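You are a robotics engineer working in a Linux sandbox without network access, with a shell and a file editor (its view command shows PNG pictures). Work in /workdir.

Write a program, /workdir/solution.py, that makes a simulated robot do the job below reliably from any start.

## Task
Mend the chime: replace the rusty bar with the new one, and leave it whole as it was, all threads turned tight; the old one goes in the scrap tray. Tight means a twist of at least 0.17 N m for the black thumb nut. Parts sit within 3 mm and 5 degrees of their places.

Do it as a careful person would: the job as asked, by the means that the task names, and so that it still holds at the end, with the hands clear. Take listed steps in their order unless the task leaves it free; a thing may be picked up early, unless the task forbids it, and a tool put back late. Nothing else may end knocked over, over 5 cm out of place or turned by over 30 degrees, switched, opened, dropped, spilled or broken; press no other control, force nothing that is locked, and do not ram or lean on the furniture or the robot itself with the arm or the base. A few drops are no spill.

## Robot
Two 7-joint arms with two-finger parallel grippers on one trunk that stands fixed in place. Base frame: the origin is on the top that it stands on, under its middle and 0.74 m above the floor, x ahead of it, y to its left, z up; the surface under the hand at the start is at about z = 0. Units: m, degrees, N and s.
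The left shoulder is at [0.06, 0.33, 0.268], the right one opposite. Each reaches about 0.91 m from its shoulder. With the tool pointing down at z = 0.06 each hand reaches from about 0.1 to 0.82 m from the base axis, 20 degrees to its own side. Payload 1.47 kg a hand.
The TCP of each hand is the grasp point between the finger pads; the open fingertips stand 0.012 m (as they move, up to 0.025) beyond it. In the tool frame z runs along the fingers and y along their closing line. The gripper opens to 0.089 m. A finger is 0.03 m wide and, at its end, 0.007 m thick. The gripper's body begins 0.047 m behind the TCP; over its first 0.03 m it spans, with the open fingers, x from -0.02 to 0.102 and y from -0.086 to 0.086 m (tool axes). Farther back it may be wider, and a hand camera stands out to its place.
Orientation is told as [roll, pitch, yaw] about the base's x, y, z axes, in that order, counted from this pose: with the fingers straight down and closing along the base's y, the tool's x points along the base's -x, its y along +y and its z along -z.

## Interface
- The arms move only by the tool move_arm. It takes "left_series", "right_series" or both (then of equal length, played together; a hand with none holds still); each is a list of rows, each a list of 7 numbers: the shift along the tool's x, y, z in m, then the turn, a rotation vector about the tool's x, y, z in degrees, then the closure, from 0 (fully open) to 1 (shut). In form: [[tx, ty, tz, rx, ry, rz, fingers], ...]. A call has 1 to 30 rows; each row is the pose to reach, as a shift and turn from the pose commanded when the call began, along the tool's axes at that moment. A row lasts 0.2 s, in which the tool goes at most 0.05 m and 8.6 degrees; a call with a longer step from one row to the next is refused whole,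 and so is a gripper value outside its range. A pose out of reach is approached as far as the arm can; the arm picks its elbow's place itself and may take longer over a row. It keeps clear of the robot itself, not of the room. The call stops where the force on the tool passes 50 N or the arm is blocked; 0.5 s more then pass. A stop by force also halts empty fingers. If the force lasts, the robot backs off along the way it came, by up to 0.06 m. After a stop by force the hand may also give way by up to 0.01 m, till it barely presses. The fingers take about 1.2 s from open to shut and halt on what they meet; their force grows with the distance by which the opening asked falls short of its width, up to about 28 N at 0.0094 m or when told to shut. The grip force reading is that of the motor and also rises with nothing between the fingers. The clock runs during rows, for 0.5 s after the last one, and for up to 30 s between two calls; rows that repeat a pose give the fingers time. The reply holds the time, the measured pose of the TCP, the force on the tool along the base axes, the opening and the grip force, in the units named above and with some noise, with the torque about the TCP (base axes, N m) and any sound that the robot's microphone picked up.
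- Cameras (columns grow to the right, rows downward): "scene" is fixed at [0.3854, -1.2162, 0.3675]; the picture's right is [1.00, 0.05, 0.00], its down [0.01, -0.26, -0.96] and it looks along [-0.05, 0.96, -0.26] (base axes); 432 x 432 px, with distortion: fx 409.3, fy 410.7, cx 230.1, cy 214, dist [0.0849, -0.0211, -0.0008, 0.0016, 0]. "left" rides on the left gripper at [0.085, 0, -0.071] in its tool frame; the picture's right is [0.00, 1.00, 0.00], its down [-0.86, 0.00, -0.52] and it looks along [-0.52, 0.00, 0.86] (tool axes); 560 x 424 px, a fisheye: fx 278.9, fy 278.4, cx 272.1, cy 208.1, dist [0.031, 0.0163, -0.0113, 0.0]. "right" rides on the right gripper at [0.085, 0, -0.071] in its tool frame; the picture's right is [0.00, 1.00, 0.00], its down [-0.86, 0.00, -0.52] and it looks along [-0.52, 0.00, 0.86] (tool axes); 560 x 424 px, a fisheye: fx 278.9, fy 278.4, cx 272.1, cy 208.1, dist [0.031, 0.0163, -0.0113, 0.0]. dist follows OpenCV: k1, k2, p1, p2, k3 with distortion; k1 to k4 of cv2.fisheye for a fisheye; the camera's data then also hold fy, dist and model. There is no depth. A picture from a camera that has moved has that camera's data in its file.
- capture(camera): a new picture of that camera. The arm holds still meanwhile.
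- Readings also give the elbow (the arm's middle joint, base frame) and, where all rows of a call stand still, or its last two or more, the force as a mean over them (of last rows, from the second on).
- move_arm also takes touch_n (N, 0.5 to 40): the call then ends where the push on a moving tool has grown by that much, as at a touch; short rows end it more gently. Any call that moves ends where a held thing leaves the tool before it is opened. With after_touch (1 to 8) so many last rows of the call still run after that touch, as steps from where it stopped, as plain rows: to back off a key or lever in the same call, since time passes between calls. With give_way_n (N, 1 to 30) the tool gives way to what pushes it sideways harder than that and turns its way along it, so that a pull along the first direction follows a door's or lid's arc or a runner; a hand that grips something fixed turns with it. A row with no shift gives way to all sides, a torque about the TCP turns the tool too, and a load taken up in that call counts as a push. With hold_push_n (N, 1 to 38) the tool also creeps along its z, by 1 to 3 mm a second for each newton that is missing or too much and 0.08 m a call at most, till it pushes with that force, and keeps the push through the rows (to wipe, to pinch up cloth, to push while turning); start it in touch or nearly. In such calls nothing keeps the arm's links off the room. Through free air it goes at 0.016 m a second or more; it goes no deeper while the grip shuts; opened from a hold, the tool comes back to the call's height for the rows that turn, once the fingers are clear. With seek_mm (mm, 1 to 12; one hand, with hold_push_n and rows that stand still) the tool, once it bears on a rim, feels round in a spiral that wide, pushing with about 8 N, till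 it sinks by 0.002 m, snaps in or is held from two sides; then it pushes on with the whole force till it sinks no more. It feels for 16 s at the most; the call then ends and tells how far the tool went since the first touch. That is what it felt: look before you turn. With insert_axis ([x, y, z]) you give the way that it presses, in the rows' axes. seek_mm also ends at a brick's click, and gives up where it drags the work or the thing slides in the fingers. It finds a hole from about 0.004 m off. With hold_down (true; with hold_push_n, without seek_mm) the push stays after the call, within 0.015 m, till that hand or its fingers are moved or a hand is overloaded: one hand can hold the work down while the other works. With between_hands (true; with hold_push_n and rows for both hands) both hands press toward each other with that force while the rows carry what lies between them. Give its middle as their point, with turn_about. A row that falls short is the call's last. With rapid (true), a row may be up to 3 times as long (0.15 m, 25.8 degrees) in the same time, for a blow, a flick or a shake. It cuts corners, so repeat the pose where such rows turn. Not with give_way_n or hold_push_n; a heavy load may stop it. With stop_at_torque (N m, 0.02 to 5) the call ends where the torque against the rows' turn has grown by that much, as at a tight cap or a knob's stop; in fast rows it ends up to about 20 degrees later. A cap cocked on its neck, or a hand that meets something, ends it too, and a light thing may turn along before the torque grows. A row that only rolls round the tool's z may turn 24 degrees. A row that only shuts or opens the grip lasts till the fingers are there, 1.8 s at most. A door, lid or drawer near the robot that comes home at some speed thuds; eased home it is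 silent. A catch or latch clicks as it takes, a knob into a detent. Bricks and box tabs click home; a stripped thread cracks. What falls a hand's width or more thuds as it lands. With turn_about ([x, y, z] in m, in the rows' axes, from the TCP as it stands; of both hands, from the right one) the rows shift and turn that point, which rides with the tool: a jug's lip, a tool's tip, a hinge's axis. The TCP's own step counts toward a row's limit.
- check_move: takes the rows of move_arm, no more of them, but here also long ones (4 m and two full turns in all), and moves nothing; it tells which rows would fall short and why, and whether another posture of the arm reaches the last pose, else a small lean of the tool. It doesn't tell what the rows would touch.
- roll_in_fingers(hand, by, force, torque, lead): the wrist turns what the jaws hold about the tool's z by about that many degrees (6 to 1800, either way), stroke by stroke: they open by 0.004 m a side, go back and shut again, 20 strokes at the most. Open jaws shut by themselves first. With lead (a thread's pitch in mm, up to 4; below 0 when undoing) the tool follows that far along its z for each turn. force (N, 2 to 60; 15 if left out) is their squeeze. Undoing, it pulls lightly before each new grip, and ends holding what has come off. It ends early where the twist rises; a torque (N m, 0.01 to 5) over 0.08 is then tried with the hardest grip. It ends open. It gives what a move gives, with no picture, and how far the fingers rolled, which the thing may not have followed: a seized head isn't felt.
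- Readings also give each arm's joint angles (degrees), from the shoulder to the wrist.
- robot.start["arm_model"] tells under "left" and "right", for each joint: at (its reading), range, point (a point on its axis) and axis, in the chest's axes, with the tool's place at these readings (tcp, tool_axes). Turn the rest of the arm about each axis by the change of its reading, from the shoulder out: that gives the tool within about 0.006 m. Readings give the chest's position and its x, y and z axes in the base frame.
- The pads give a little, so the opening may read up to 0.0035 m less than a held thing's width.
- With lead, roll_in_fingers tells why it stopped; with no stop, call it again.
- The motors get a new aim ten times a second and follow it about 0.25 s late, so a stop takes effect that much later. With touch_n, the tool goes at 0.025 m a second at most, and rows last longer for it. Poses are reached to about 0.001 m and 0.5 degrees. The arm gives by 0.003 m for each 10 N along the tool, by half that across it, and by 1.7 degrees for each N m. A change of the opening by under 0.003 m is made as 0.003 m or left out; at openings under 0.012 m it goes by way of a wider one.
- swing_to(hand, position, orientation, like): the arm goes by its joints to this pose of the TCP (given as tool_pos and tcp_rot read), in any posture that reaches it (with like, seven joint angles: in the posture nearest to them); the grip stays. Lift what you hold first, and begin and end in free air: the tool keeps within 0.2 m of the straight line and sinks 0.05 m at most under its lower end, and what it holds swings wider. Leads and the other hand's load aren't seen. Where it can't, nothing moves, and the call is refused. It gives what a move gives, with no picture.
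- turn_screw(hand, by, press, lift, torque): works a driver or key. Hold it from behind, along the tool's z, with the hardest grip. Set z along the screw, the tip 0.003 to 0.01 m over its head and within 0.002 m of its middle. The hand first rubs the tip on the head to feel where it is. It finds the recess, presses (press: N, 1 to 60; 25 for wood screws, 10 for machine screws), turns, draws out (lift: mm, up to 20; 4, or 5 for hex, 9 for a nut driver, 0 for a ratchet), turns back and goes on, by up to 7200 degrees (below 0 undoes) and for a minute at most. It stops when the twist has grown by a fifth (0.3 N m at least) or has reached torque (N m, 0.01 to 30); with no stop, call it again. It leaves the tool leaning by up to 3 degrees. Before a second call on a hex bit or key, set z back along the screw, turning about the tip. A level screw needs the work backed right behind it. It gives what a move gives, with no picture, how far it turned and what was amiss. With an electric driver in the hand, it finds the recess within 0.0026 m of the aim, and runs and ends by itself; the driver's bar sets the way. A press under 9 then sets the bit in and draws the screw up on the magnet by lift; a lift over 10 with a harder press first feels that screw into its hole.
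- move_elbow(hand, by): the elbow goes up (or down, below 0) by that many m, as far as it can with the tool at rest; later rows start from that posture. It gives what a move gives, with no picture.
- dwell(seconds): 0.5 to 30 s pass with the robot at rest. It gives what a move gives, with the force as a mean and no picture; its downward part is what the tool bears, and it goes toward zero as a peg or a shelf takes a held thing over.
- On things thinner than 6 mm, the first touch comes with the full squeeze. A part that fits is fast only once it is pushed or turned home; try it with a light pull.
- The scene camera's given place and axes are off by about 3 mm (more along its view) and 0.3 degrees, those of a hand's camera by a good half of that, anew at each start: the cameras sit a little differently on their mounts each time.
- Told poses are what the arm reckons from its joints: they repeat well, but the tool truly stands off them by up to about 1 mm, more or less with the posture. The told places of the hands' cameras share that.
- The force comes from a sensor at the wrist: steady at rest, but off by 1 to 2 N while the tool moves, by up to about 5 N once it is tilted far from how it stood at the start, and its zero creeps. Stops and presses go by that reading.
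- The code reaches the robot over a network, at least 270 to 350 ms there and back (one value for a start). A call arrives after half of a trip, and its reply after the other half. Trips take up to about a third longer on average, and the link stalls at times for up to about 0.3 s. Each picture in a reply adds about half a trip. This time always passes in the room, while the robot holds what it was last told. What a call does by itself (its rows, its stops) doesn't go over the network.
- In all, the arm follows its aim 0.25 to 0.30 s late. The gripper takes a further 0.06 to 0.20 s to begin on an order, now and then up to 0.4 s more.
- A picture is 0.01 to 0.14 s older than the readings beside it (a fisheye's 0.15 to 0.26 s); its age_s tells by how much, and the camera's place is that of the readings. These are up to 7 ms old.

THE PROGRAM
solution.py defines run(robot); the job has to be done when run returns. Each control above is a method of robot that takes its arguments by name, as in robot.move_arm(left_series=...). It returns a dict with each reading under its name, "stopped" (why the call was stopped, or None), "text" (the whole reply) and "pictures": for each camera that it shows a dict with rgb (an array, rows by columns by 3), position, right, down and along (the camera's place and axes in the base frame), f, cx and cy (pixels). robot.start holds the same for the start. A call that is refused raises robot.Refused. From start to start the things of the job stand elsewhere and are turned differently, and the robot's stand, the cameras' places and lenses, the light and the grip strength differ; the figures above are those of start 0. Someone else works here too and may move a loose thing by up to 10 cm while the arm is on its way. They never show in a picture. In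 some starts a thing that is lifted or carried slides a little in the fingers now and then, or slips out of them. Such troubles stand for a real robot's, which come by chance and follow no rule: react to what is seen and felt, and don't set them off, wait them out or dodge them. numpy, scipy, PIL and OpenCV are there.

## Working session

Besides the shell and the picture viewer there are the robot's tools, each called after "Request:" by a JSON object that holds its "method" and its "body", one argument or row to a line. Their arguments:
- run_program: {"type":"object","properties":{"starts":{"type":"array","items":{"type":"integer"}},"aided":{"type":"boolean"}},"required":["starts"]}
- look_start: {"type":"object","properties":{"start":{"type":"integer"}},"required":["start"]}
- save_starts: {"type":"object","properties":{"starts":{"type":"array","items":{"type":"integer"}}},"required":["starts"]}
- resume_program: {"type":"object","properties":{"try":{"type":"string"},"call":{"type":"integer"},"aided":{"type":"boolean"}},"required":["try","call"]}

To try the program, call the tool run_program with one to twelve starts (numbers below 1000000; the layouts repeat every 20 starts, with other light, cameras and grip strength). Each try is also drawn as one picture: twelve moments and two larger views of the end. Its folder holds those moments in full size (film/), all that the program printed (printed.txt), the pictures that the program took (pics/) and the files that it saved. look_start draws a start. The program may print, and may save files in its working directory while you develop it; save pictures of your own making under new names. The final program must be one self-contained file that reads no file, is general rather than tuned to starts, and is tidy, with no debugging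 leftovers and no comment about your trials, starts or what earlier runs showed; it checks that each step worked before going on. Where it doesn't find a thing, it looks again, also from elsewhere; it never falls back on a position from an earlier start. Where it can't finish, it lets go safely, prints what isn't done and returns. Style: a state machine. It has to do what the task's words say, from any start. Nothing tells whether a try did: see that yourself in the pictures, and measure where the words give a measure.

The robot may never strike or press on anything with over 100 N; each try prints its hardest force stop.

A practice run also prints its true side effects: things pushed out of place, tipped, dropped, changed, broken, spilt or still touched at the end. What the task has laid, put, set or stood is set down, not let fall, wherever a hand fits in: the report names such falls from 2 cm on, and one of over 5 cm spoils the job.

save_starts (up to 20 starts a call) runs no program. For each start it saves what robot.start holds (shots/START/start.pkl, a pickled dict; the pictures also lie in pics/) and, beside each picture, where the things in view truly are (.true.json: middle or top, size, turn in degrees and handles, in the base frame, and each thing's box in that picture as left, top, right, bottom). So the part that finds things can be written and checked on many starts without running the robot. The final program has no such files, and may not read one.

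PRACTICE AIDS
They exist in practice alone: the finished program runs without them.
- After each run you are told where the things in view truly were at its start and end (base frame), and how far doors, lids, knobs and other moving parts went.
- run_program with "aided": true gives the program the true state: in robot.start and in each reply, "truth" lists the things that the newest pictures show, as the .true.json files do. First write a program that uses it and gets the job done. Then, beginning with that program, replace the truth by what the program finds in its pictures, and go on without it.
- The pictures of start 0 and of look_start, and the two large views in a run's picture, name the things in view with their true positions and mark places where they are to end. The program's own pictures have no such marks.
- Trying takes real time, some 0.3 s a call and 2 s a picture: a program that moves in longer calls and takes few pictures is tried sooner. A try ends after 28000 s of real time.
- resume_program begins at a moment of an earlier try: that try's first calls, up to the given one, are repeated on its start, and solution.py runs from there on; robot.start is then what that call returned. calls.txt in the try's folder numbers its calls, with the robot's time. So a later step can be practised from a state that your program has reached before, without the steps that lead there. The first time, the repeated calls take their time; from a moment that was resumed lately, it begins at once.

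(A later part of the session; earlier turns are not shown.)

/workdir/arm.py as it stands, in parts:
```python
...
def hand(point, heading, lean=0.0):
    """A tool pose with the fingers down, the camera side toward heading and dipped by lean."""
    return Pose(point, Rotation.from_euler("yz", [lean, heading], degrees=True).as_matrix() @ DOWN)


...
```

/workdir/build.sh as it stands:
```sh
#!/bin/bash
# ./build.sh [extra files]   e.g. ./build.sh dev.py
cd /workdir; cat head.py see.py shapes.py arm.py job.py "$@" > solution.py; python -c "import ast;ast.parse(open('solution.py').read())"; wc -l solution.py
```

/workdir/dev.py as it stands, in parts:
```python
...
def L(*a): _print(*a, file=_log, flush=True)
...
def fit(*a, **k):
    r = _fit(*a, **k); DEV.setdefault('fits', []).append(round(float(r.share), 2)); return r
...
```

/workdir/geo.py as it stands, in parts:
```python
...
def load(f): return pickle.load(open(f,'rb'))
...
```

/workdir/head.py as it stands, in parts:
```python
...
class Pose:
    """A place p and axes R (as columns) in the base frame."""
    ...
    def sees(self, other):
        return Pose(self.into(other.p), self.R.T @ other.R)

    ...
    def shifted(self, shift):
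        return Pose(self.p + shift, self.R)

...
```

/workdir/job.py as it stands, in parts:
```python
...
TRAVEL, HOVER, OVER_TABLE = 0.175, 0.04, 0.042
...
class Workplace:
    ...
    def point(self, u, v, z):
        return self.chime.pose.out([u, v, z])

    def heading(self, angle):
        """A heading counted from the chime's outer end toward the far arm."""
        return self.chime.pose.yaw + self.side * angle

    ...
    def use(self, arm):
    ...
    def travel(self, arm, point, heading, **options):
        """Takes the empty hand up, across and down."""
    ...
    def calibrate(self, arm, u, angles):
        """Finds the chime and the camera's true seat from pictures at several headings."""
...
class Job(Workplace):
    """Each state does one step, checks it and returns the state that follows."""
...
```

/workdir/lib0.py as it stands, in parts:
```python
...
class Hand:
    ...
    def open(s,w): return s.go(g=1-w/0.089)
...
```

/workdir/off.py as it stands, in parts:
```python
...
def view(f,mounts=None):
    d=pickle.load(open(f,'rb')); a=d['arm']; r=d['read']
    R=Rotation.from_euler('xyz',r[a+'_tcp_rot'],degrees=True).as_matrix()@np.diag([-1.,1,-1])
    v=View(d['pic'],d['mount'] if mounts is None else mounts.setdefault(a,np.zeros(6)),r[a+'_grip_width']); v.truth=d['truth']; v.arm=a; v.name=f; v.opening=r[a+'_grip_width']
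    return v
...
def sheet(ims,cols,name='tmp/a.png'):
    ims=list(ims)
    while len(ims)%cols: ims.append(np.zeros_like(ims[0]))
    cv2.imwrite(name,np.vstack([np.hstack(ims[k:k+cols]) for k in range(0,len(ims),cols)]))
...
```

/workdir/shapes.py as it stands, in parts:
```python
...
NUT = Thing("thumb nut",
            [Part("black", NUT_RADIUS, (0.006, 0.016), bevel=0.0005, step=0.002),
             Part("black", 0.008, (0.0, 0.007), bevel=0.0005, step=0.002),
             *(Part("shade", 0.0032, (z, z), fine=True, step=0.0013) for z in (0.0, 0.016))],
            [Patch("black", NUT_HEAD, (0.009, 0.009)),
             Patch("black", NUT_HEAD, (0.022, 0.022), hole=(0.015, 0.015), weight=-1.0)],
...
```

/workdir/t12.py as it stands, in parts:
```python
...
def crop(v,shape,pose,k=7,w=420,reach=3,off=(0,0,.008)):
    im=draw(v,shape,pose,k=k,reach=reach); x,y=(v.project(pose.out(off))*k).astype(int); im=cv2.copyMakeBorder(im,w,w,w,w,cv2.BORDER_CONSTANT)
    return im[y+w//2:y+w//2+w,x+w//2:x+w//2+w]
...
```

```bash
cd /workdir; cat off.py pk.py t12.py rep.py res.sh; ls runs | tail -20
```

```text
# offline helpers
import pickle,glob,re,sys,os
exec(open('head.py').read()); exec(open('see.py').read()); exec(open('shapes.py').read()); OPEN_CHIME=open_chime(BAR_V)
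np.set_printoptions(precision=2,suppress=True,linewidth=200)
def files(run,pat): return sorted(f for f in glob.glob(f'runs/{run}/*.pkl') if re.fullmatch(pat,f.split('/')[-1][4:-4]))
def view(f,mounts=None):
    d=pickle.load(open(f,'rb')); a=d['arm']; r=d['read']
    R=Rotation.from_euler('xyz',r[a+'_tcp_rot'],degrees=True).as_matrix()@np.diag([-1.,1,-1])
    v=View(d['pic'],d['mount'] if mounts is None else mounts.setdefault(a,np.zeros(6)),r[a+'_grip_width']); v.truth=d['truth']; v.arm=a; v.name=f; v.opening=r[a+'_grip_width']
    return v
def true(v,name,z=None,near=None):
    ts=[t for t in (v.truth or []) if t['name']==name and 'centre' in t]
    if not ts: return None
    t=ts[0] if near is None else min(ts,key=lambda t:np.linalg.norm(np.array(t['centre'])-near))
    return Pose.level([*t['centre'][:2],t['foot_top_z'][0] if z is None else z],t['yaw'])
def draw(v,shape=None,pose=None,k=2,reach=2):
    im=v.lens['rgb'][:,:,::-1].astype(np.float32); im=255*(im/255)**0.7; im[v.clear<0.5]=im[v.clear<0.5]*0.7+np.array([70,0,0])
    im=cv2.resize(im.astype(np.uint8),None,fx=k,fy=k,interpolation=cv2.INTER_CUBIC)
    def dot(q,c):
        for x,y in q: cv2.circle(im,(int(((x+.5)*k-.5)*16),int(((y+.5)*k-.5)*16)),16,c,-1,cv2.LINE_AA,4)
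    if shape:
        eye=pose.into(v.camera.p)
        for p in shape:
            if p.kind:
                r=p.outline(eye)[0]; s=np.ones(len(r),bool)
                for o in shape:
                    if o is not p: s&=~o.hides(r,eye,0.03*(o.kind==p.kind))
                dot(v.project(pose.out(r[s])),(0,0,255))
        dot(find_edges(v,shape,pose,reach).marks,(0,255,0))
    cv2.putText(im,'/'.join(v.name.split('/')[-2:])[:-4],(5,15),0,0.5,(0,255,255))
    return im
def sheet(ims,cols,name='tmp/a.png'):
    ims=list(ims)
    while len(ims)%cols: ims.append(np.zeros_like(ims[0]))
    cv2.imwrite(name,np.vstack([np.hstack(ims[k:k+cols]) for k in range(0,len(ims),cols)]))
RUNS=['023_start%d'%s for s in (14,19,1,2,3,4)]
from collections import defaultdict
def resid(v,shape,pose,acc,names,reach=3):
    """outward offset in mm by part, side and rim"""
    eye=pose.into(v.camera.p)
    for p,nm in zip(shape,names):
        if not p.kind: continue
        ks=[o.kind for o in shape]
        for o in shape:
            if o is not p: o.kind=None
        e=find_edges(v,shape,pose,reach)
        for o,k in zip(shape,ks): o.kind=k
        rim=p.outline(eye)
        for pt,n,m in zip(e.points,e.normals,e.marks):
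            i=np.argmin(np.linalg.norm(rim-pt,axis=1)); o=p.outward[i]
            q=v.project(pose.out([pt,pt+1e-3*o])); g=(q[1]-q[0])@n; d=eye-pt; sl=(d@o)/d[2]
            side='r' if len(set(map(tuple,np.round(p.outward,3))))>4 else 'uv'[int(abs(o[1])>.5)]
            acc[nm,side,'face' if sl>0 else 'away'].append(((m-q[0])@n/g,abs(sl),g))
def report(acc):
    for k in sorted(acc):
        a=np.array(acc[k]); 
        if len(a)<15: continue
        w=np.ones(len(a)); A=np.c_[np.ones(len(a)),a[:,1]]
        for i in range(10):
            c=np.linalg.lstsq(A*w[:,None],a[:,0]*w,rcond=None)[0]; w=1/np.sqrt(1+((a[:,0]-A@c)/0.3)**2)
        print(k,len(a),'med %.2f mad %.2f | off %.2f + %.2f*slope (slope %.2f+-%.2f) px/mm %.1f'%(np.median(a[:,0]),1.48*np.median(abs(a[:,0]-np.median(a[:,0]))),*c,a[:,1].mean(),a[:,1].std(),a[:,2].mean()))
def calibrated(run):
    m={}
    for tag,th in (('cover[123]',CLOSED_CHIME),('nopen',OPEN_CHIME)):
        vs=[view(f,m) for f in files(run,tag)]
        if vs: fit(vs,th.shape,true(vs[-1],'door chime base',0),ON_TOP,calibrate=True)
    return m
import sys,cv2,numpy as np,pickle
sc=float(sys.argv[1]); cols=int(sys.argv[2]); ims=[]
for f in sys.argv[3:]:
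    im=pickle.load(open(f,'rb'))['pic']['rgb'][:,:,::-1].copy(); cv2.putText(im,f.split('/')[-2][4:]+'/'+f.split('/')[-1][:-4],(5,15),0,0.5,(0,255,255)); ims.append(im)
h=max(i.shape[0] for i in ims); w=max(i.shape[1] for i in ims)
ims=[cv2.copyMakeBorder(i,0,h-i.shape[0],0,w-i.shape[1],cv2.BORDER_CONSTANT) for i in ims]
while len(ims)%cols: ims.append(np.zeros_like(ims[0]))
m=np.vstack([np.hstack(ims[k:k+cols]) for k in range(0,len(ims),cols)])
cv2.imwrite('/workdir/tmp/a.png',cv2.resize(m,None,fx=sc,fy=sc,interpolation=cv2.INTER_CUBIC if sc>1 else cv2.INTER_AREA))
from off import *
ims=[]
def crop(v,shape,pose,k=7,w=420,reach=3,off=(0,0,.008)):
    im=draw(v,shape,pose,k=k,reach=reach); x,y=(v.project(pose.out(off))*k).astype(int); im=cv2.copyMakeBorder(im,w,w,w,w,cv2.BORDER_CONSTANT)
    return im[y+w//2:y+w//2+w,x+w//2:x+w//2+w]
if __name__=='__main__':
  for run in (RUNS[1],RUNS[4]):
    m=calibrated(run)
    for n in ('063','064','065','066'):
        v=view(glob.glob(f'runs/{run}/{n}_*')[0],m); t=true(v,'black thumb nut',LEDGE,near=v.tool.p*FLAT); r=fit([v],NUT.shape,t,(FREE,FREE,SET,SET,SET,SET),(3,2))
        ims.append(crop(v,NUT.shape,r.pose,k=5))
  v=view(glob.glob(f'runs/{run}/042_*')[0],m); t=true(v,'rusty bar',.05)
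  ims+=[crop(v,OLD_BAR.shape,t,k=5,off=(u,0,0)) for u in(.045,-.04)]
  v=view(glob.glob(f'runs/{run}/053_*')[0],m); t=fit([v],NEW_BAR.shape,true(v,'new bar',.0173),LEVEL).pose
  ims+=[crop(v,NEW_BAR.shape,t,k=5,off=(u,0,0)) for u in(.055,-.05)]
  sheet(ims,4)
# compact report of setbacks and searches:  rep.py RUN [starts]
import re,sys,glob
_p=print; seen={}
def print(*a):
    t=' '.join(a); k=re.sub(r'[-\d.]+','',t)[:60] if ('None' in t or '!!' in t) else re.sub(r'#\d+ (\w+) \d+ \S+ (\[.*?\]).*',r'\1\2',t)
    if t.startswith('---'): seen.clear()
    seen[k]=seen.get(k,0)+1
    if seen[k]<=2 or 'slipped' in t: _p(t+(' (...)' if seen[k]==2 and 'slipped' not in t else ''))
for f in sorted(glob.glob(f'runs/{sys.argv[1]}_*/log.txt')):
    if sys.argv[2:] and f.split('start')[1].split('/')[0] not in sys.argv[2:]: continue
    print('---',f.split('/')[1]); last=''; pend=None
    for l in open(f):
        l=l.rstrip()
        if l.startswith('=='): last=l
        if ' locate ' in l:
            l=re.sub(r'\s+',' ',l).replace('locate ','').replace('thumb nut','nut').replace('rusty bar','old').replace('new bar','new').replace('truetilt','T').replace('[ ','[')
            l=re.sub(r'(-?\d+)\.\d\b',r'\1',l); l=re.sub(r'(nut|old|new|cover) (\d+ \S+) \1',r'\1 \2',l)
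            if pend and 'None' not in l and int(l.split()[0][1:])-int(pend.split()[0][1:])==3:
                print(l,'(1st: %s)'%re.sub(r'.* (tilt \S+).* (err \[.*?\]).*',r'\1 \2',pend) if ' err ' in pend else ''); pend=None
            else:
                if pend: print(pend)
                pend=l
            continue
        if l.startswith('!!') or 'Error' in l or 'STOP' in l or ('stopped' in l and 'TOUCH' not in l and 'left the tool' not in l and 'come off' not in l and 'twist at the wrist' not in l):
            if pend: print(pend); pend=None
            print(' ',l[:150].replace('from the fingers',''))
    if pend: print(pend)
    print('  last',last)
#!/bin/bash
# ./res.sh RUN_DIR CALL [extra files] : builds a solution that resumes at that state snapshot
cd /workdir; echo "DEV['resume'] = '$(base64 -w0 runs/$1/state_$(printf %04d $2).pk)'" > tmp/resume.py; shift; shift; ./build.sh dev.py "$@" tmp/resume.py
027_start2
027_start3
027_start4
027_start5
027_start6
027_start7
028_start0
028_start1
028_start14
028_start19
028_start2
028_start3
029_start0
029_start10
029_start11
029_start14
029_start16
029_start19
029_start8
029_start9
```

```bash
cd /workdir && python3 rep.py 029 0 19 2>&1 | cut -c1-190 | head -120
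```

```text
--- 029_start0
  !! lay_nut_aside: the thumb nut slipped 
 #33 nut 174 0.98 [45 -46 59] yaw 38 tilt 1 err [0 -0 0] yaw -59 T 0 (1st: tilt 0 err [0 -0 -1])
  !! lay_nut_aside: the thumb nut slipped 
  !! recover_nut: the left arm fell short: out of reach
  !! recover_nut: the left arm fell short: out of reach (...)
 #44 nut 178 0.99 [126 -46 17] yaw 41 tilt 1 err [-0 0 -0] yaw -69 T 0 (1st: tilt 2 err [-0 -0 -1])
  !! lay_nut_aside: the thumb nut slipped 
 #62 nut 147 0.73 [20 -40 59] yaw -150 tilt 47 axis -153 err [0 0 -0] yaw -69 T 47 (1st: tilt 45 err [-0 -0 -2])
 #71 nut 156 0.81 [133 31 23] yaw 170 tilt 47 axis 180 err [0 -0 -0] yaw -83 T 48 (1st: tilt 47 err [0 -0 -1])
  !! recover_nut: the thumb nut is no longer where it was
 #79 nut 156 0.81 [133 30 22] yaw 172 tilt 48 axis -180 err [-0 -1 -1] yaw -81 T 48 (1st: tilt 47 err [0 -1 -0])
  !! recover_nut: the thumb nut is no longer where it was (...)
 #87 nut 157 0.81 [133 30 22] yaw 174 tilt 48 axis 179 err [0 -1 -0] yaw -79 T 48 (1st: tilt 47 err [0 -1 -0]) (...)
 #95 nut 154 0.79 [133 31 23] yaw 174 tilt 47 axis 180 err [0 -1 -0] yaw -79 T 48 (1st: tilt 47 err [-0 -1 -1]) (...)
 #143 nut 151 0.78 [133 30 23] yaw 168 tilt 47 axis 180 err [0 -1 -0] yaw -85 T 48 (1st: tilt 46 err [0 -1 -0])
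 #151 nut 144 0.74 [133 30 23] yaw -179 tilt 47 axis 179 err [0 -1 -0] yaw -73 T 48 (1st: tilt 47 err [0 -1 -0]) (...)
  !! Not done: recover_nut and all that follows.
  last == recover_nut call 588
--- 029_start19
  !! lay_nut_aside: the thumb nut slipped 
 #32 nut 180 1.00 [126 -42 17] yaw -51 tilt 0 err [1 0 -0] yaw -70 T 0
  !! recover_nut: the right arm fell short: out of reach
 #38 nut 155 0.89 [126 -41 17] yaw -51 tilt 0 err [0 0 0] yaw -70 T 0 (1st: tilt 0 err [0 0 -1])
  !! lay_nut_aside: the thumb nut slipped 
  !! recover_nut: the right arm fell short: out of reach (...)
 #47 nut 139 0.95 [109 -34 37] yaw -8 tilt 150 axis 179 err [1 0 -0] yaw -51 T 149 (1st: tilt 149 err [1 0 -0])
 #56 nut 153 0.91 [119 34 33] yaw 140 tilt 179 axis -72 err [0 -0 -0] yaw -72 T 180 (1st: tilt 177 err [0 -0 -1])
 #65 nut 150 0.92 [205 31 16] yaw 137 tilt 179 axis 54 
 #74 nut 147 0.86 [113 32 34] yaw 138 tilt 179 axis -142 err [0 0 -0] yaw -84 T 180 (1st: tilt 176 err [0 0 0])
 #83 nut 153 0.93 [191 31 16] yaw 167 tilt 179 axis -80 
 #92 nut 154 0.94 [193 28 15] yaw 166 tilt 179 axis -5 err [0 -0 -0] yaw -64 T 180 (1st: tilt 179 err [0 -0 0])
 #101 nut 149 0.92 [207 28 16] yaw 140 tilt 179 axis -49 
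  !! recover_nut: the thumb nut slipped 
 #110 nut 146 0.85 [113 32 34] yaw 138 tilt 179 axis 144 err [0 -0 -0] yaw -59 T 180 (1st: tilt 179 err [0 -0 0]) (...)
  !! recover_nut: the thumb nut is no longer where it was
 #127 nut 156 0.95 [195 35 16] yaw 137 tilt 179 axis 49 err [0 0 0] yaw -58 T 180 (1st: tilt 178 err [0 0 -0])
  !! recover_nut: the thumb nut is no longer where it was (...)
 #134 nut 152 0.84 [247 11 -2] yaw -91 tilt 48 axis -45 err [-1 -0 -4] yaw 73 T 180 (1st: tilt 178 err [0 -0 -0])
 #142 nut 154 0.94 [253 5 16] yaw 137 tilt 179 axis 60 err [0 -0 0] yaw -57 T 180 (1st: tilt 177 err [0 -0 -0])
 #151 nut 149 0.88 [113 31 34] yaw 136 tilt 178 axis 143 err [0 0 -0] yaw -62 T 180 (1st: tilt 177 err [0 0 0])
 #160 nut 150 0.79 [139 33 30] yaw 92 tilt 90 axis -174 err [-0 -0 -0] yaw -2 T 90 (1st: tilt 90 err [0 -0 -0])
  !! Not done: recover_nut and all that follows.
  last == recover_nut call 612
```

```bash
cd /workdir && cat > t22.py <<'E'
from off import *
from t12 import crop
def loc(run,n):
    d=pickle.load(open(f'runs/{run}/loc_{n:03d}.pk','rb')); vs=[]
    for k,c in zip(range(n-d['count']+1,n+1),d['clear']):
        v=view(glob.glob(f'runs/{run}/{k:03d}_*.pkl')[0]); v.clear=np.unpackbits(c)[:v.clear.size].reshape(v.clear.shape).astype(np.float32); vs.append(v)
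    return vs,d
if __name__=='__main__':
    ims=[]
    for run,n in (('029_start0',71),('029_start19',160)):
        vs,d=loc(run,n); p=Pose(*d['found'])
        for v in vs: ims.append(crop(v,NUT.shape,p,k=7,w=400,reach=2))
    for n in (72,73):
        v=view(glob.glob(f'runs/029_start0/{n:03d}_*.pkl')[0]); d=loc('029_start0',71)[1]; p=Pose(*d['found']); p=fit([v],NUT.shape,p,NUT.play).pose
        ims.append(crop(v,NUT.shape,p,k=4,w=400,reach=2))
    sheet(ims,3)
E
python3 t22.py
```

```text
(no output)
```

View /workdir/tmp/a.png

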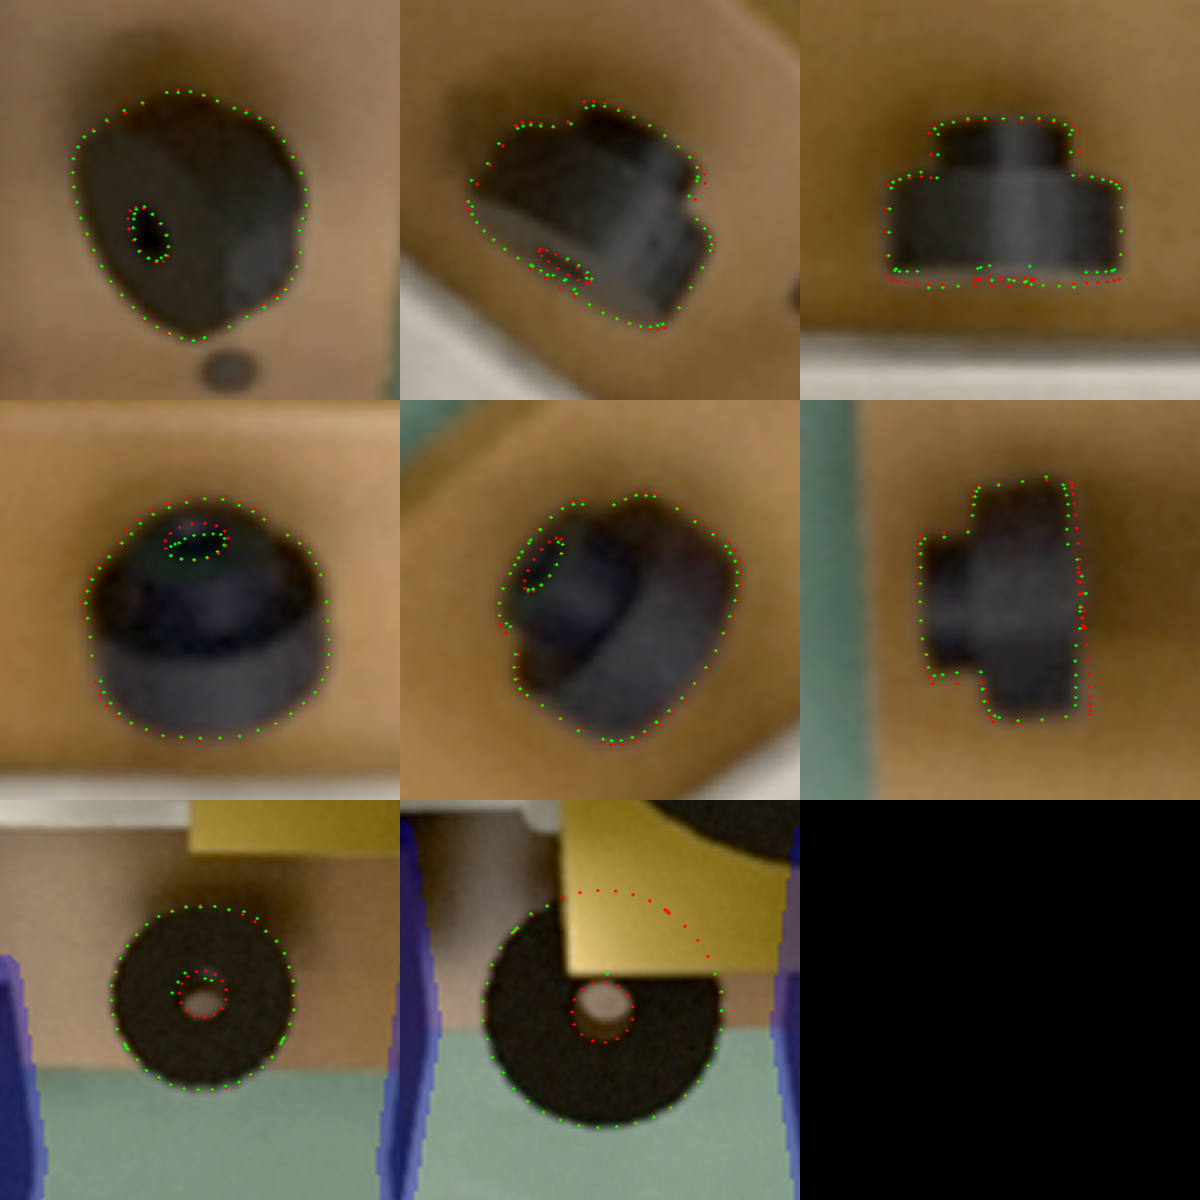

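```bash
cd /workdir && awk '/#56 locate/,/#62 locate/' runs/029_start19/log.txt | cut -c1-210
```

```text
 #56 locate thumb nut 153 0.91 thumb nut [119.5  34.0  33.9] yaw 140.0 tilt 179.0 axis -72 err [ 0.6 -0.4 -0.2] yaw -72.0 truetilt 180
  . 220 r 705.5 [146.1  28.5 175.9] F [-0.7, -0.2, 0.5] Mz 0.0 w 0.0888 J [46, 76, 94, 39, -84, 103, 42] 
  . 221 r 707.3 [ -0.8   0.5 175.7] F [-0.5, -0.1, 0.5] Mz 0.01 w 0.0888 J [14, 81, 105, 97, -79, 103, 69] 
  . 222 r 709.2 [ -0.7   0.5 330.4] F [-0.5, 0.2, 0.2] Mz 0.0 w 0.0888 J [22, 66, 113, 76, -70, 116, 63] 
  . 223 r 712.0 [-193.2 -244.4  330.0] F [-0.7, 0.5, 0.4] Mz 0.0 w 0.0888 J [-24, 88, 142, 123, -52, 130, 69] 
  . 224 l 713.4 [ 251.1 -164.6  359.2] F [0.0, 0.1, 0.1] Mz -0.01 w 0.0883 J [-6, 0, 16, 95, 0, 84, 0] 
  . 225 l 717.6 [104.9  33.2 358.7] F [-0.2, 0.2, 0.5] Mz 0.0 w 0.0415 J [15, -48, -2, 134, -2, 94, -121] 
  . 226 l 720.5 [105.6  32.8  84.6] F [-0.3, 0.3, 0.2] Mz -0.01 w 0.0415 J [14, -36, -6, 174, -5, 41, -121] 
 #57 sight True [0.88] thumb nut [119.1  34.7  33.9] yaw 141.4 tilt 179.0 axis -71 err [-0.2 -0.2 -0.2] yaw -70.7 truetilt 180
  . 228 l 722.4 [106.9  33.0  75.2] F [0.2, -0.2, 0.2] Mz 0.0 w 0.042 J [12, -39, 4, 179, -11, 34, -110] 
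  . 229 l 723.7 [107.3  34.3  75.0] F [-0.1, -0.3, 0.2] Mz 0.0 w 0.0415 J [12, -39, 3, 180, -11, 34, -110] 
  * 230 l 725.9 [112.2  34.5  45.7] F [0.0, -0.1, 0.3] Mz 0.0 w 0.042 J [8, -28, 5, 180, -14, 23, -108] {'touch_n': 4}
 #58 sight True [0.82] thumb nut [119.2  35.1  33.9] yaw 141.6 tilt 179.0 axis -70 err [-0.4  0.1 -0.2] yaw -70.5 truetilt 180
  . 232 l 728.1 [112.3  34.6  45.8] F [0.1, -0.1, 0.5] Mz 0.0 w 0.0247 J [8, -28, 5, 180, -14, 23, -108] 
 #59 held [0.67, 0.16, 0.0] [-4.5  0.4 13.1] thumb nut [119.0  34.8  33.9] yaw 141.6 tilt 178.9 axis -70 err [-0.3  0.8 -0.1] yaw -70.5 truetilt 180
  . 234 l 730.4 [112.8  34.0 103.1] F [0.2, -0.2, 0.1] Mz 0.0 w 0.0247 J [12, -45, 3, 177, -9, 43, -113] 
  . 235 l 731.7 [124.3  30.8 102.2] F [0.1, 0.2, 0.4] Mz 0.0 w 0.0247 J [12, -36, -6, 170, -5, 45, -123] 
  . 236 l 734.3 [142.9  30.4 102.6] F [-0.9, 2.1, 2.2] Mz 0.28 w 0.0247 J [12, 19, -32, 129, 28, 94, -173] 
  * 237 l 737.4 [143.3  30.7  56.0] F [-0.9, 2.1, 1.9] Mz 0.28 w 0.0247 J [5, 25, -23, 129, 30, 88, -175] {'touch_n': 3}
  * 238 l 740.0 [143.5  30.6  45.8] F [-1.2, 2.0, 2.5] Mz 0.3 w 0.0247 J [2, 26, -21, 129, 30, 86, -175] {'touch_n': 2.5} stopped in row 9 (left hand): TOUCH
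  * 239 l 741.3 [143.6  30.6  45.9] F [-0.9, 2.3, 2.4] Mz 0.31 w 0.0247 J [2, 26, -20, 129, 30, 86, -175] {'touch_n': 2.5} stopped in row 2 (left hand): TOUCH
  . 240 l 742.8 [143.6  30.6  45.8] F [-1.0, 2.1, 2.0] Mz 0.29 w 0.042 J [2, 26, -20, 129, 30, 86, -175] 
  . 241 l 744.6 [143.4  30.6 116.4] F [-1.0, 2.2, 2.1] Mz 0.29 w 0.042 J [2, 15, -22, 129, 26, 94, -169] 
== recover_nut call 241
  . 242 l 745.9 [143.8  30.5 174.7] F [-0.7, 2.0, 1.5] Mz 0.25 w 0.042 J [2, 7, -22, 128, 24, 101, -164] 
  . 243 l 747.1 [143.6  30.8 215.0] F [-1.2, 2.2, 1.5] Mz 0.31 w 0.042 J [2, 3, -22, 126, 23, 107, -160] 
  . 244 l 752.2 [124.6  30.7 214.6] F [-0.5, 0.4, 0.5] Mz 0.0 w 0.0888 J [-6, -48, 11, 157, 8, 71, -47] 
  . 246 l 754.9 [124.6  30.6 214.6] F [-0.2, 0.2, 0.6] Mz -0.01 w 0.0888 J [-17, -50, 19, 156, 15, 72, -9] 
  . 248 l 757.8 [124.4  30.3 214.6] F [-0.1, 0.1, 0.4] Mz -0.01 w 0.0888 J [-28, -54, 28, 156, 23, 76, 27] 
 #62 locate thumb nut 168 0.97 thumb nut [205.2  31.7  16.0] yaw 136.3 tilt 178.3 axis -100 
```

```bash
cd /workdir && awk '/#151 locate/,/#157 locate/' runs/029_start19/log.txt | cut -c1-210; python3 pk.py 0.7 4 runs/029_start19/{057,058,059,060,152,153,154,155}_*.pkl
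```

```text
 #151 locate thumb nut 149 0.88 thumb nut [113.3  31.3  34.1] yaw 136.5 tilt 178.5 axis 143 err [ 0.7  0.3 -0.0] yaw -62.5 truetilt 180
  . 593 l 1334.7 [111.9 -10.1 174.9] F [-0.3, 1.0, 1.0] Mz -0.02 w 0.0883 J [-8, -41, 21, 158, 15, 61, -44] 
  . 594 l 1338.0 [ 98.5  29.5 174.4] F [-0.8, 1.0, 0.7] Mz -0.01 w 0.0425 J [12, -50, 0, 165, 0, 64, -122] 
  . 595 l 1339.7 [98.9 30.3 84.6] F [-0.8, 0.8, 0.6] Mz -0.02 w 0.0425 J [12, -37, 0, 175, 0, 42, -122] 
 #152 sight True [0.81] thumb nut [113.3  31.8  34.1] yaw 139.3 tilt 178.5 axis 145 err [ 0.4  0.7 -0.0] yaw -59.7 truetilt 180
  . 597 l 1341.6 [100.9  31.0  75.3] F [-0.5, 0.5, 0.4] Mz -0.04 w 0.0425 J [11, -39, 9, 179, -5, 35, -111] 
  . 598 l 1342.8 [100.9  30.8  75.4] F [-0.6, 0.6, 0.3] Mz -0.04 w 0.0425 J [11, -39, 9, 179, -5, 35, -112] 
  . 599 l 1344.1 [101.7  32.1  75.2] F [-0.4, 0.6, 0.4] Mz -0.03 w 0.0425 J [11, -40, 8, 179, -5, 35, -112] 
  * 600 l 1346.3 [106.1  31.5  53.1] F [0.4, -0.1, 2.3] Mz -0.02 w 0.0329 J [8, -31, 9, 180, -8, 26, -111] {'touch_n': 4} stopped in row 7 (left hand): TOUCH
  * 601 l 1347.5 [106.0  32.8  52.2] F [-1.4, 0.4, 1.6] Mz -0.05 w 0.0415 J [8, -31, 9, 180, -8, 26, -111] {'touch_n': 4} stopped in row 2 (left hand): TOUCH
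 #153 sight True [0.57] thumb nut [113.5  31.6  34.1] yaw 140.0 tilt 178.5 axis 146 err [ 0.7  0.6 -0.0] yaw -59.0 truetilt 180
  . 603 l 1349.8 [106.5  31.6  53.9] F [-2.2, 0.6, 6.2] Mz -0.03 w 0.0139 J [8, -32, 9, 180, -8, 26, -111] 
 #154 held [0.54, 0.12, 0.06] [-3.2  0.0 20.7] thumb nut [113.6  31.5  33.9] yaw 140.0 tilt 178.5 axis 148 err [-0.2  0.6 -0.2] yaw -59.1 truetilt 180
  . 605 l 1352.1 [105.5  31.9 108.1] F [-0.3, 0.6, 0.2] Mz -0.04 w 0.0139 J [12, -47, 6, 176, -5, 45, -114] 
  . 606 l 1353.4 [124.3  31.5 108.3] F [-0.5, 1.0, 0.0] Mz -0.01 w 0.0139 J [10, -37, -4, 170, -3, 46, -125] 
  . 607 l 1356.0 [150.9  30.8 108.5] F [-1.9, 2.6, 1.8] Mz 0.4 w 0.0139 J [9, 19, -29, 128, 27, 95, -172] 
  * 608 l 1359.3 [151.0  31.4  58.3] F [-1.6, 2.6, 1.9] Mz 0.39 w 0.0139 J [4, 26, -23, 127, 29, 88, -175] {'touch_n': 3}
  * 609 l 1361.9 [151.2  31.4  48.6] F [-1.2, 2.7, 2.3] Mz 0.36 w 0.0139 J [2, 27, -21, 127, 29, 87, -175] {'touch_n': 2.5} stopped in row 9 (left hand): TOUCH
  * 610 l 1363.2 [151.3  31.4  48.6] F [-1.2, 2.6, 2.6] Mz 0.36 w 0.0139 J [2, 27, -21, 127, 29, 87, -175] {'touch_n': 2.5} stopped in row 3 (left hand): TOUCH
  . 611 l 1364.9 [151.3  31.5  48.6] F [-1.3, 2.6, 2.1] Mz 0.35 w 0.042 J [2, 27, -21, 127, 29, 87, -175] 
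  . 612 l 1366.7 [151.2  31.1 118.8] F [-1.1, 2.7, 2.3] Mz 0.33 w 0.042 J [2, 16, -22, 128, 25, 95, -169] 
== recover_nut call 612
  . 613 l 1368.0 [151.7  31.8 175.4] F [-1.5, 2.8, 2.1] Mz 0.37 w 0.042 J [2, 9, -22, 126, 23, 102, -164] 
  . 614 l 1369.3 [152.1  31.0 215.3] F [-1.5, 2.6, 2.1] Mz 0.36 w 0.042 J [1, 4, -22, 124, 23, 107, -161] 
  . 615 l 1374.3 [125.6  31.2 215.1] F [-0.6, 1.1, 0.6] Mz -0.01 w 0.0888 J [-6, -48, 10, 157, 8, 71, -46] 
  . 617 l 1377.0 [125.8  31.1 215.6] F [-0.4, 0.8, 0.8] Mz -0.02 w 0.0888 J [-16, -50, 19, 156, 15, 72, -8] 
  . 619 l 1379.9 [125.4  31.2 215.3] F [-0.5, 1.0, 0.8] Mz -0.01 w 0.0888 J [-28, -54, 28, 156, 23, 76, 28] 
 #157 locate thumb nut 170 0.83 thumb nut [139.9  33.1  30.9] yaw 77.3 tilt 90.9 axis -175 err [ 0.3 -0.6 -0.3] yaw -18.4 truetilt 90
```

View /workdir/tmp/a.png

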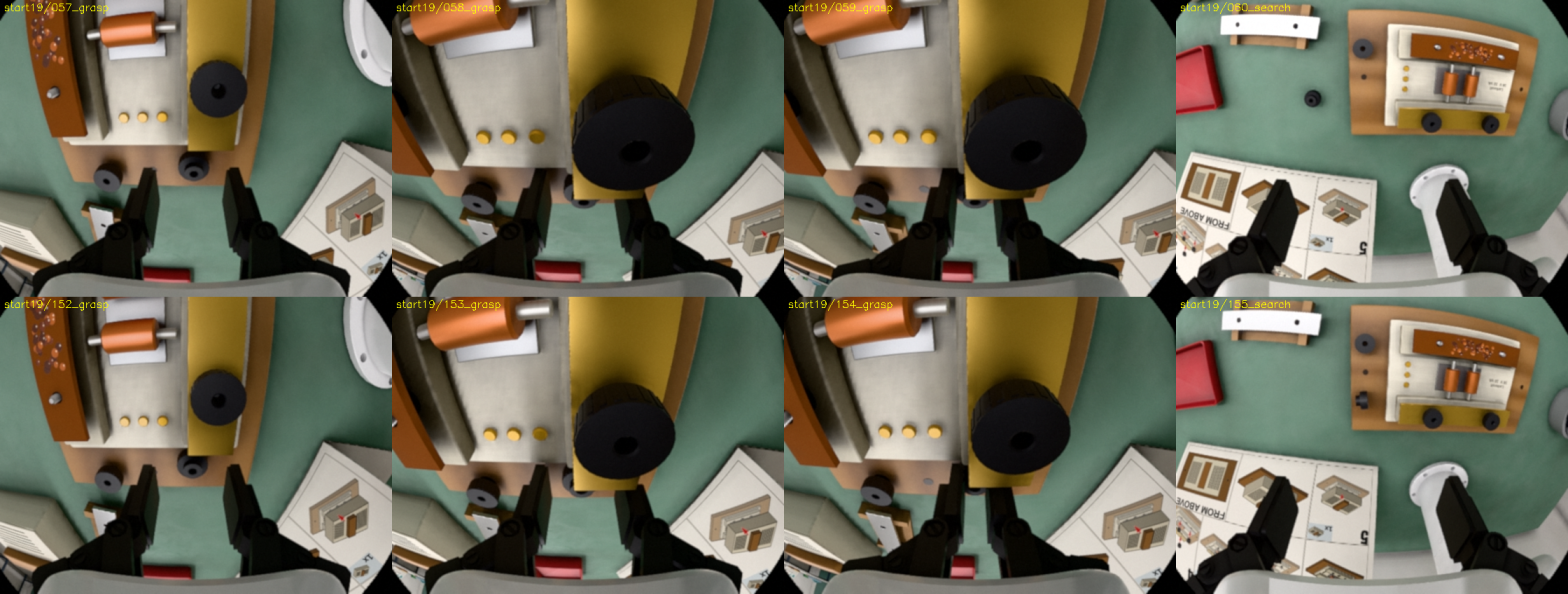

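```bash
cd /workdir && cat kin.py | head -70; ls shots | head -30; cat build.sh
```

```text
import numpy as np, pickle
from scipy.spatial.transform import Rotation as Rot
from scipy.optimize import least_squares
from lib0 import rpy, unrpy
S=pickle.load(open('/workdir/shots/0/start.pkl','rb'))
def fk(side,q,pts=False):
    m=S['arm_model'][side]; R=np.eye(3); t=np.zeros(3); P=[]
    for a,p,ax,qi in zip(m['at'],m['point'],m['axis'],q):
        p=np.array(p); ax=np.array(ax); ax=ax/np.linalg.norm(ax)
        P.append(R@p+t+[0,0,0.268])
        Ri=Rot.from_rotvec(ax*np.radians(qi-a)).as_matrix()
        t=R@(p-Ri@p)+t; R=R@Ri
    tcp=R@np.array(m['tcp'])+t+[0,0,0.268]; Rt=R@np.array(m['tool_axes']).T
    return (tcp,Rt,np.array(P)) if pts else (tcp,Rt)
def ik(side,p,R,q0,j3=0):
    def res(q):
        t,Rt=fk(side,q); return np.r_[(t-p)*1000,Rot.from_matrix(Rt@R.T).as_rotvec(degrees=True),(q[2]-j3)]
    r=least_squares(res,q0); return r.x,r.cost
if __name__=='__main__':
    np.set_printoptions(precision=3,suppress=True)
    for side in ('right','left'):
        print(side,fk(side,[0,0,0,90,0,90,0],True))
    for z in (0.05,0.1,0.2,0.3):
      for r in (0.165,0.212,0.26):
        a=np.radians(38); p=np.array([0.06+r*np.cos(a),-0.33+r*np.sin(a),z])
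        q,c=ik('right',p,rpy(0,0,225),[38,-40,0,150,0,60,0]); print(z,r,q.round(0),round(c,3),fk('right',q,True)[2][3])
0
1
10
11
12
13
14
15
16
17
18
19
2
3
4
5
6
7
8
9
#!/bin/bash
# ./build.sh [extra files]   e.g. ./build.sh dev.py
cd /workdir; cat head.py see.py shapes.py arm.py job.py "$@" > solution.py; python -c "import ast;ast.parse(open('solution.py').read())"; wc -l solution.py
```

```bash
cd /workdir && cat > c2.py <<'E'
def _probe(self):
    near = self.use(self.near)
    self.calibrate(near, 0.03, (80, 40, 0))
    self.travel(near, self.point(0.125, 0, TRAVEL), self.heading(0), width=0.042)
    for arm in (near,):
      for u in (0.125, 0.14):
        for v in (-0.032, 0.032):
            for lean in (30, -25, -40, -50, -60):
                head = self.point(u, v, 0.031)
                goal = hand(head, self.heading(0), lean); goal = goal.shifted(-goal.R[:, 2] * 0.02)
                s = arm.aim.sees(goal)
                r = arm.robot._r.check_move(**{arm.name + '_series': [[*map(float, s.p), *map(float, Rotation.from_matrix(s.R).as_rotvec(degrees=True)), 0.5]]})
                L(u, v, lean, r['text'][:260].replace('\n', ' | '))
Job.survey_table = _probe
E
./build.sh dev.py c2.py
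```

```text
1406 solution.py
```

Request:
{"method": "run_program", "body": {
  "starts": [0,14,16,19],
  "aided": true
}}

```text
start 0: the program ran to its end; ended at 42 s after 38 calls; force stops 0; side effects: none; picture: runs/030_start0/film.png
truly, at the start (base frame, m): new bar middle [0.353, -0.463, 0.019], turned -66.0 degrees; chime cover middle [0.226, -0.198, 0.057], turned -45.0 degrees; scrap tray top [0.544, -0.552, 0.004], turned -45.0 degrees; leaflet middle [0.509, -0.138, 0.133], turned -46.0 degrees; card rest middle [0.353, -0.463, 0.009], turned -66.0 degrees; scrap tray middle [0.544, -0.552, 0.013], turned -45.0 degrees; door chime base middle [0.226, -0.198, 0.03], turned -45.0 degrees
truly, at the end (base frame, m): new bar middle [0.353, -0.463, 0.019], turned -66.0 degrees; chime cover middle [0.226, -0.198, 0.057], turned -45.0 degrees; scrap tray top [0.544, -0.552, 0.004], turned -45.0 degrees; door chime base middle [0.226, -0.198, 0.03], turned -45.0 degrees; card rest middle [0.353, -0.463, 0.009], turned -66.0 degrees; leaflet middle [0.509, -0.138, 0.133], turned -46.0 degrees; scrap tray middle [0.544, -0.552, 0.013], turned -45.0 degrees

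start 14: the program ran to its end; ended at 45 s after 38 calls; force stops 0; side effects: none; picture: runs/030_start14/film.png
truly, at the start (base frame, m): new bar middle [0.421, -0.334, 0.019], turned -26.0 degrees; chime cover middle [0.191, -0.163, 0.057], turned -45.0 degrees; scrap tray top [0.509, -0.516, 0.004], turned -45.0 degrees; leaflet middle [0.472, -0.076, 0.133], turned -37.0 degrees; scrap tray middle [0.509, -0.516, 0.013], turned -45.0 degrees; card rest middle [0.421, -0.334, 0.009], turned -26.0 degrees; door chime base middle [0.191, -0.163, 0.03], turned -45.0 degrees
truly, at the end (base frame, m): new bar middle [0.421, -0.334, 0.019], turned -26.0 degrees; chime cover middle [0.191, -0.163, 0.057], turned -45.0 degrees; scrap tray top [0.509, -0.516, 0.004], turned -45.0 degrees; door chime base middle [0.191, -0.163, 0.03], turned -45.0 degrees; card rest middle [0.421, -0.334, 0.009], turned -26.0 degrees; leaflet middle [0.472, -0.076, 0.133], turned -37.0 degrees; scrap tray middle [0.509, -0.516, 0.013], turned -45.0 degrees

start 16: the program ran to its end; ended at 41 s after 38 calls; force stops 0; side effects: none; picture: runs/030_start16/film.png
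truly, at the start (base frame, m): new bar middle [0.428, -0.346, 0.019], turned -38.0 degrees; chime cover middle [0.262, -0.163, 0.057], turned -45.0 degrees; scrap tray top [0.58, -0.516, 0.004], turned -45.0 degrees; card rest middle [0.428, -0.346, 0.009], turned -38.0 degrees; scrap tray middle [0.58, -0.516, 0.013], turned -45.0 degrees; leaflet middle [0.573, -0.095, 0.133], turned -28.0 degrees; door chime base middle [0.262, -0.163, 0.03], turned -45.0 degrees
truly, at the end (base frame, m): new bar middle [0.428, -0.346, 0.019], turned -38.0 degrees; chime cover middle [0.262, -0.163, 0.057], turned -45.0 degrees; scrap tray top [0.58, -0.516, 0.004], turned -45.0 degrees; door chime base middle [0.262, -0.163, 0.03], turned -45.0 degrees; card rest middle [0.428, -0.346, 0.009], turned -38.0 degrees; leaflet middle [0.573, -0.095, 0.133], turned -28.0 degrees; scrap tray middle [0.58, -0.516, 0.013], turned -45.0 degrees

start 19: the program ran to its end; ended at 43 s after 37 calls; force stops 0; side effects: none; picture: runs/030_start19/film.png
truly, at the start (base frame, m): new bar middle [0.478, 0.315, 0.019], turned 33.0 degrees; chime cover middle [0.233, 0.191, 0.057], turned 45.0 degrees; scrap tray top [0.587, 0.509, 0.004], turned 45.0 degrees; leaflet middle [0.285, 0.604, 0.133], turned 36.0 degrees; door chime base middle [0.233, 0.191, 0.03], turned 45.0 degrees; card rest middle [0.478, 0.315, 0.009], turned 33.0 degrees; scrap tray middle [0.587, 0.509, 0.013], turned 45.0 degrees
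truly, at the end (base frame, m): new bar middle [0.478, 0.315, 0.019], turned 33.0 degrees; chime cover middle [0.233, 0.191, 0.057], turned 45.0 degrees; scrap tray top [0.587, 0.509, 0.004], turned 45.0 degrees; door chime base middle [0.233, 0.191, 0.03], turned 45.0 degrees; card rest middle [0.478, 0.315, 0.009], turned 33.0 degrees; leaflet middle [0.285, 0.604, 0.133], turned 36.0 degrees; scrap tray middle [0.587, 0.509, 0.013], turned 45.0 degrees
```

```bash
cd /workdir && for s in 0 14 16 19; do echo == $s; grep -E '^0\.1' runs/030_start$s/log.txt | cut -c1-200 | sed 's/Nothing moved\.//' | awk '{k=$0; sub(/^[^ ]+ [^ ]+ [^ ]+ /,"",k); if (k!=last) print; else print $1,$2,$3,"\""; last=k}' | tr '\n' ';' | cut -c1-1500; echo; done
```

```text
== 0
0.125 -0.032 30 every row is in reach;0.125 -0.032 -25 ";0.125 -0.032 -40 right hand would fall short: row 1 (row 1: the arm would meet the robot's body; short by 0.027 m and 8.0 degrees; another posture of the arm reaches the last pose);0.125 -0.032 -50 every row is in reach;0.125 -0.032 -60 ";0.125 0.032 30 ";0.125 0.032 -25 ";0.125 0.032 -40 ";0.125 0.032 -50 ";0.125 0.032 -60 ";0.14 -0.032 30 ";0.14 -0.032 -25 ";0.14 -0.032 -40 ";0.14 -0.032 -50 ";0.14 -0.032 -60 ";0.14 0.032 30 ";0.14 0.032 -25 ";0.14 0.032 -40 ";0.14 0.032 -50 ";0.14 0.032 -60 ";

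== 14
0.125 -0.032 30 every row is in reach;0.125 -0.032 -25 right hand would fall short: row 1 (row 1: the arm would meet the robot's body; short by 0.011 m and 2.0 degrees; another posture of the arm reaches the last pose);0.125 -0.032 -40 every row is in reach;0.125 -0.032 -50 ";0.125 -0.032 -60 ";0.125 0.032 30 ";0.125 0.032 -25 ";0.125 0.032 -40 ";0.125 0.032 -50 ";0.125 0.032 -60 ";0.14 -0.032 30 ";0.14 -0.032 -25 right hand would fall short: row 1 (row 1: the arm would meet the robot's body; short by 0.009 m and 2.0 degrees; another posture of the arm reaches the last pose);0.14 -0.032 -40 every row is in reach;0.14 -0.032 -50 ";0.14 -0.032 -60 ";0.14 0.032 30 ";0.14 0.032 -25 ";0.14 0.032 -40 ";0.14 0.032 -50 ";0.14 0.032 -60 ";

== 16
0.125 -0.032 30 every row is in reach;0.125 -0.032 -25 ";0.125 -0.032 -40 ";0.125 -0.032 -50 ";0.125 -0.032 -60 ";0.125 0.032 30 ";0.125 0.032 -25 ";0.125 0.032 -40 ";0.125 0.032 -50 ";0.125 0.032 -60 ";0.14 -0.032 30 ";0.14 -0.032 -25 ";0.14 -0.032 -40 ";0.14 -0.032 -50 ";0.14 -0.032 -60 ";0.14 0.032 30 ";0.14 0.032 -25 ";0.14 0.032 -40 ";0.14 0.032 -50 ";0.14 0.032 -60 ";

== 19
0.125 -0.032 30 every row is in reach;0.125 -0.032 -25 ";0.125 -0.032 -40 ";0.125 -0.032 -50 ";0.125 -0.032 -60 ";0.125 0.032 30 ";0.125 0.032 -25 ";0.125 0.032 -40 ";0.125 0.032 -50 ";0.125 0.032 -60 ";0.14 -0.032 30 ";0.14 -0.032 -25 ";0.14 -0.032 -40 ";0.14 -0.032 -50 ";0.14 -0.032 -60 ";0.14 0.032 30 ";0.14 0.032 -25 ";0.14 0.032 -40 ";0.14 0.032 -50 ";0.14 0.032 -60 ";
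```

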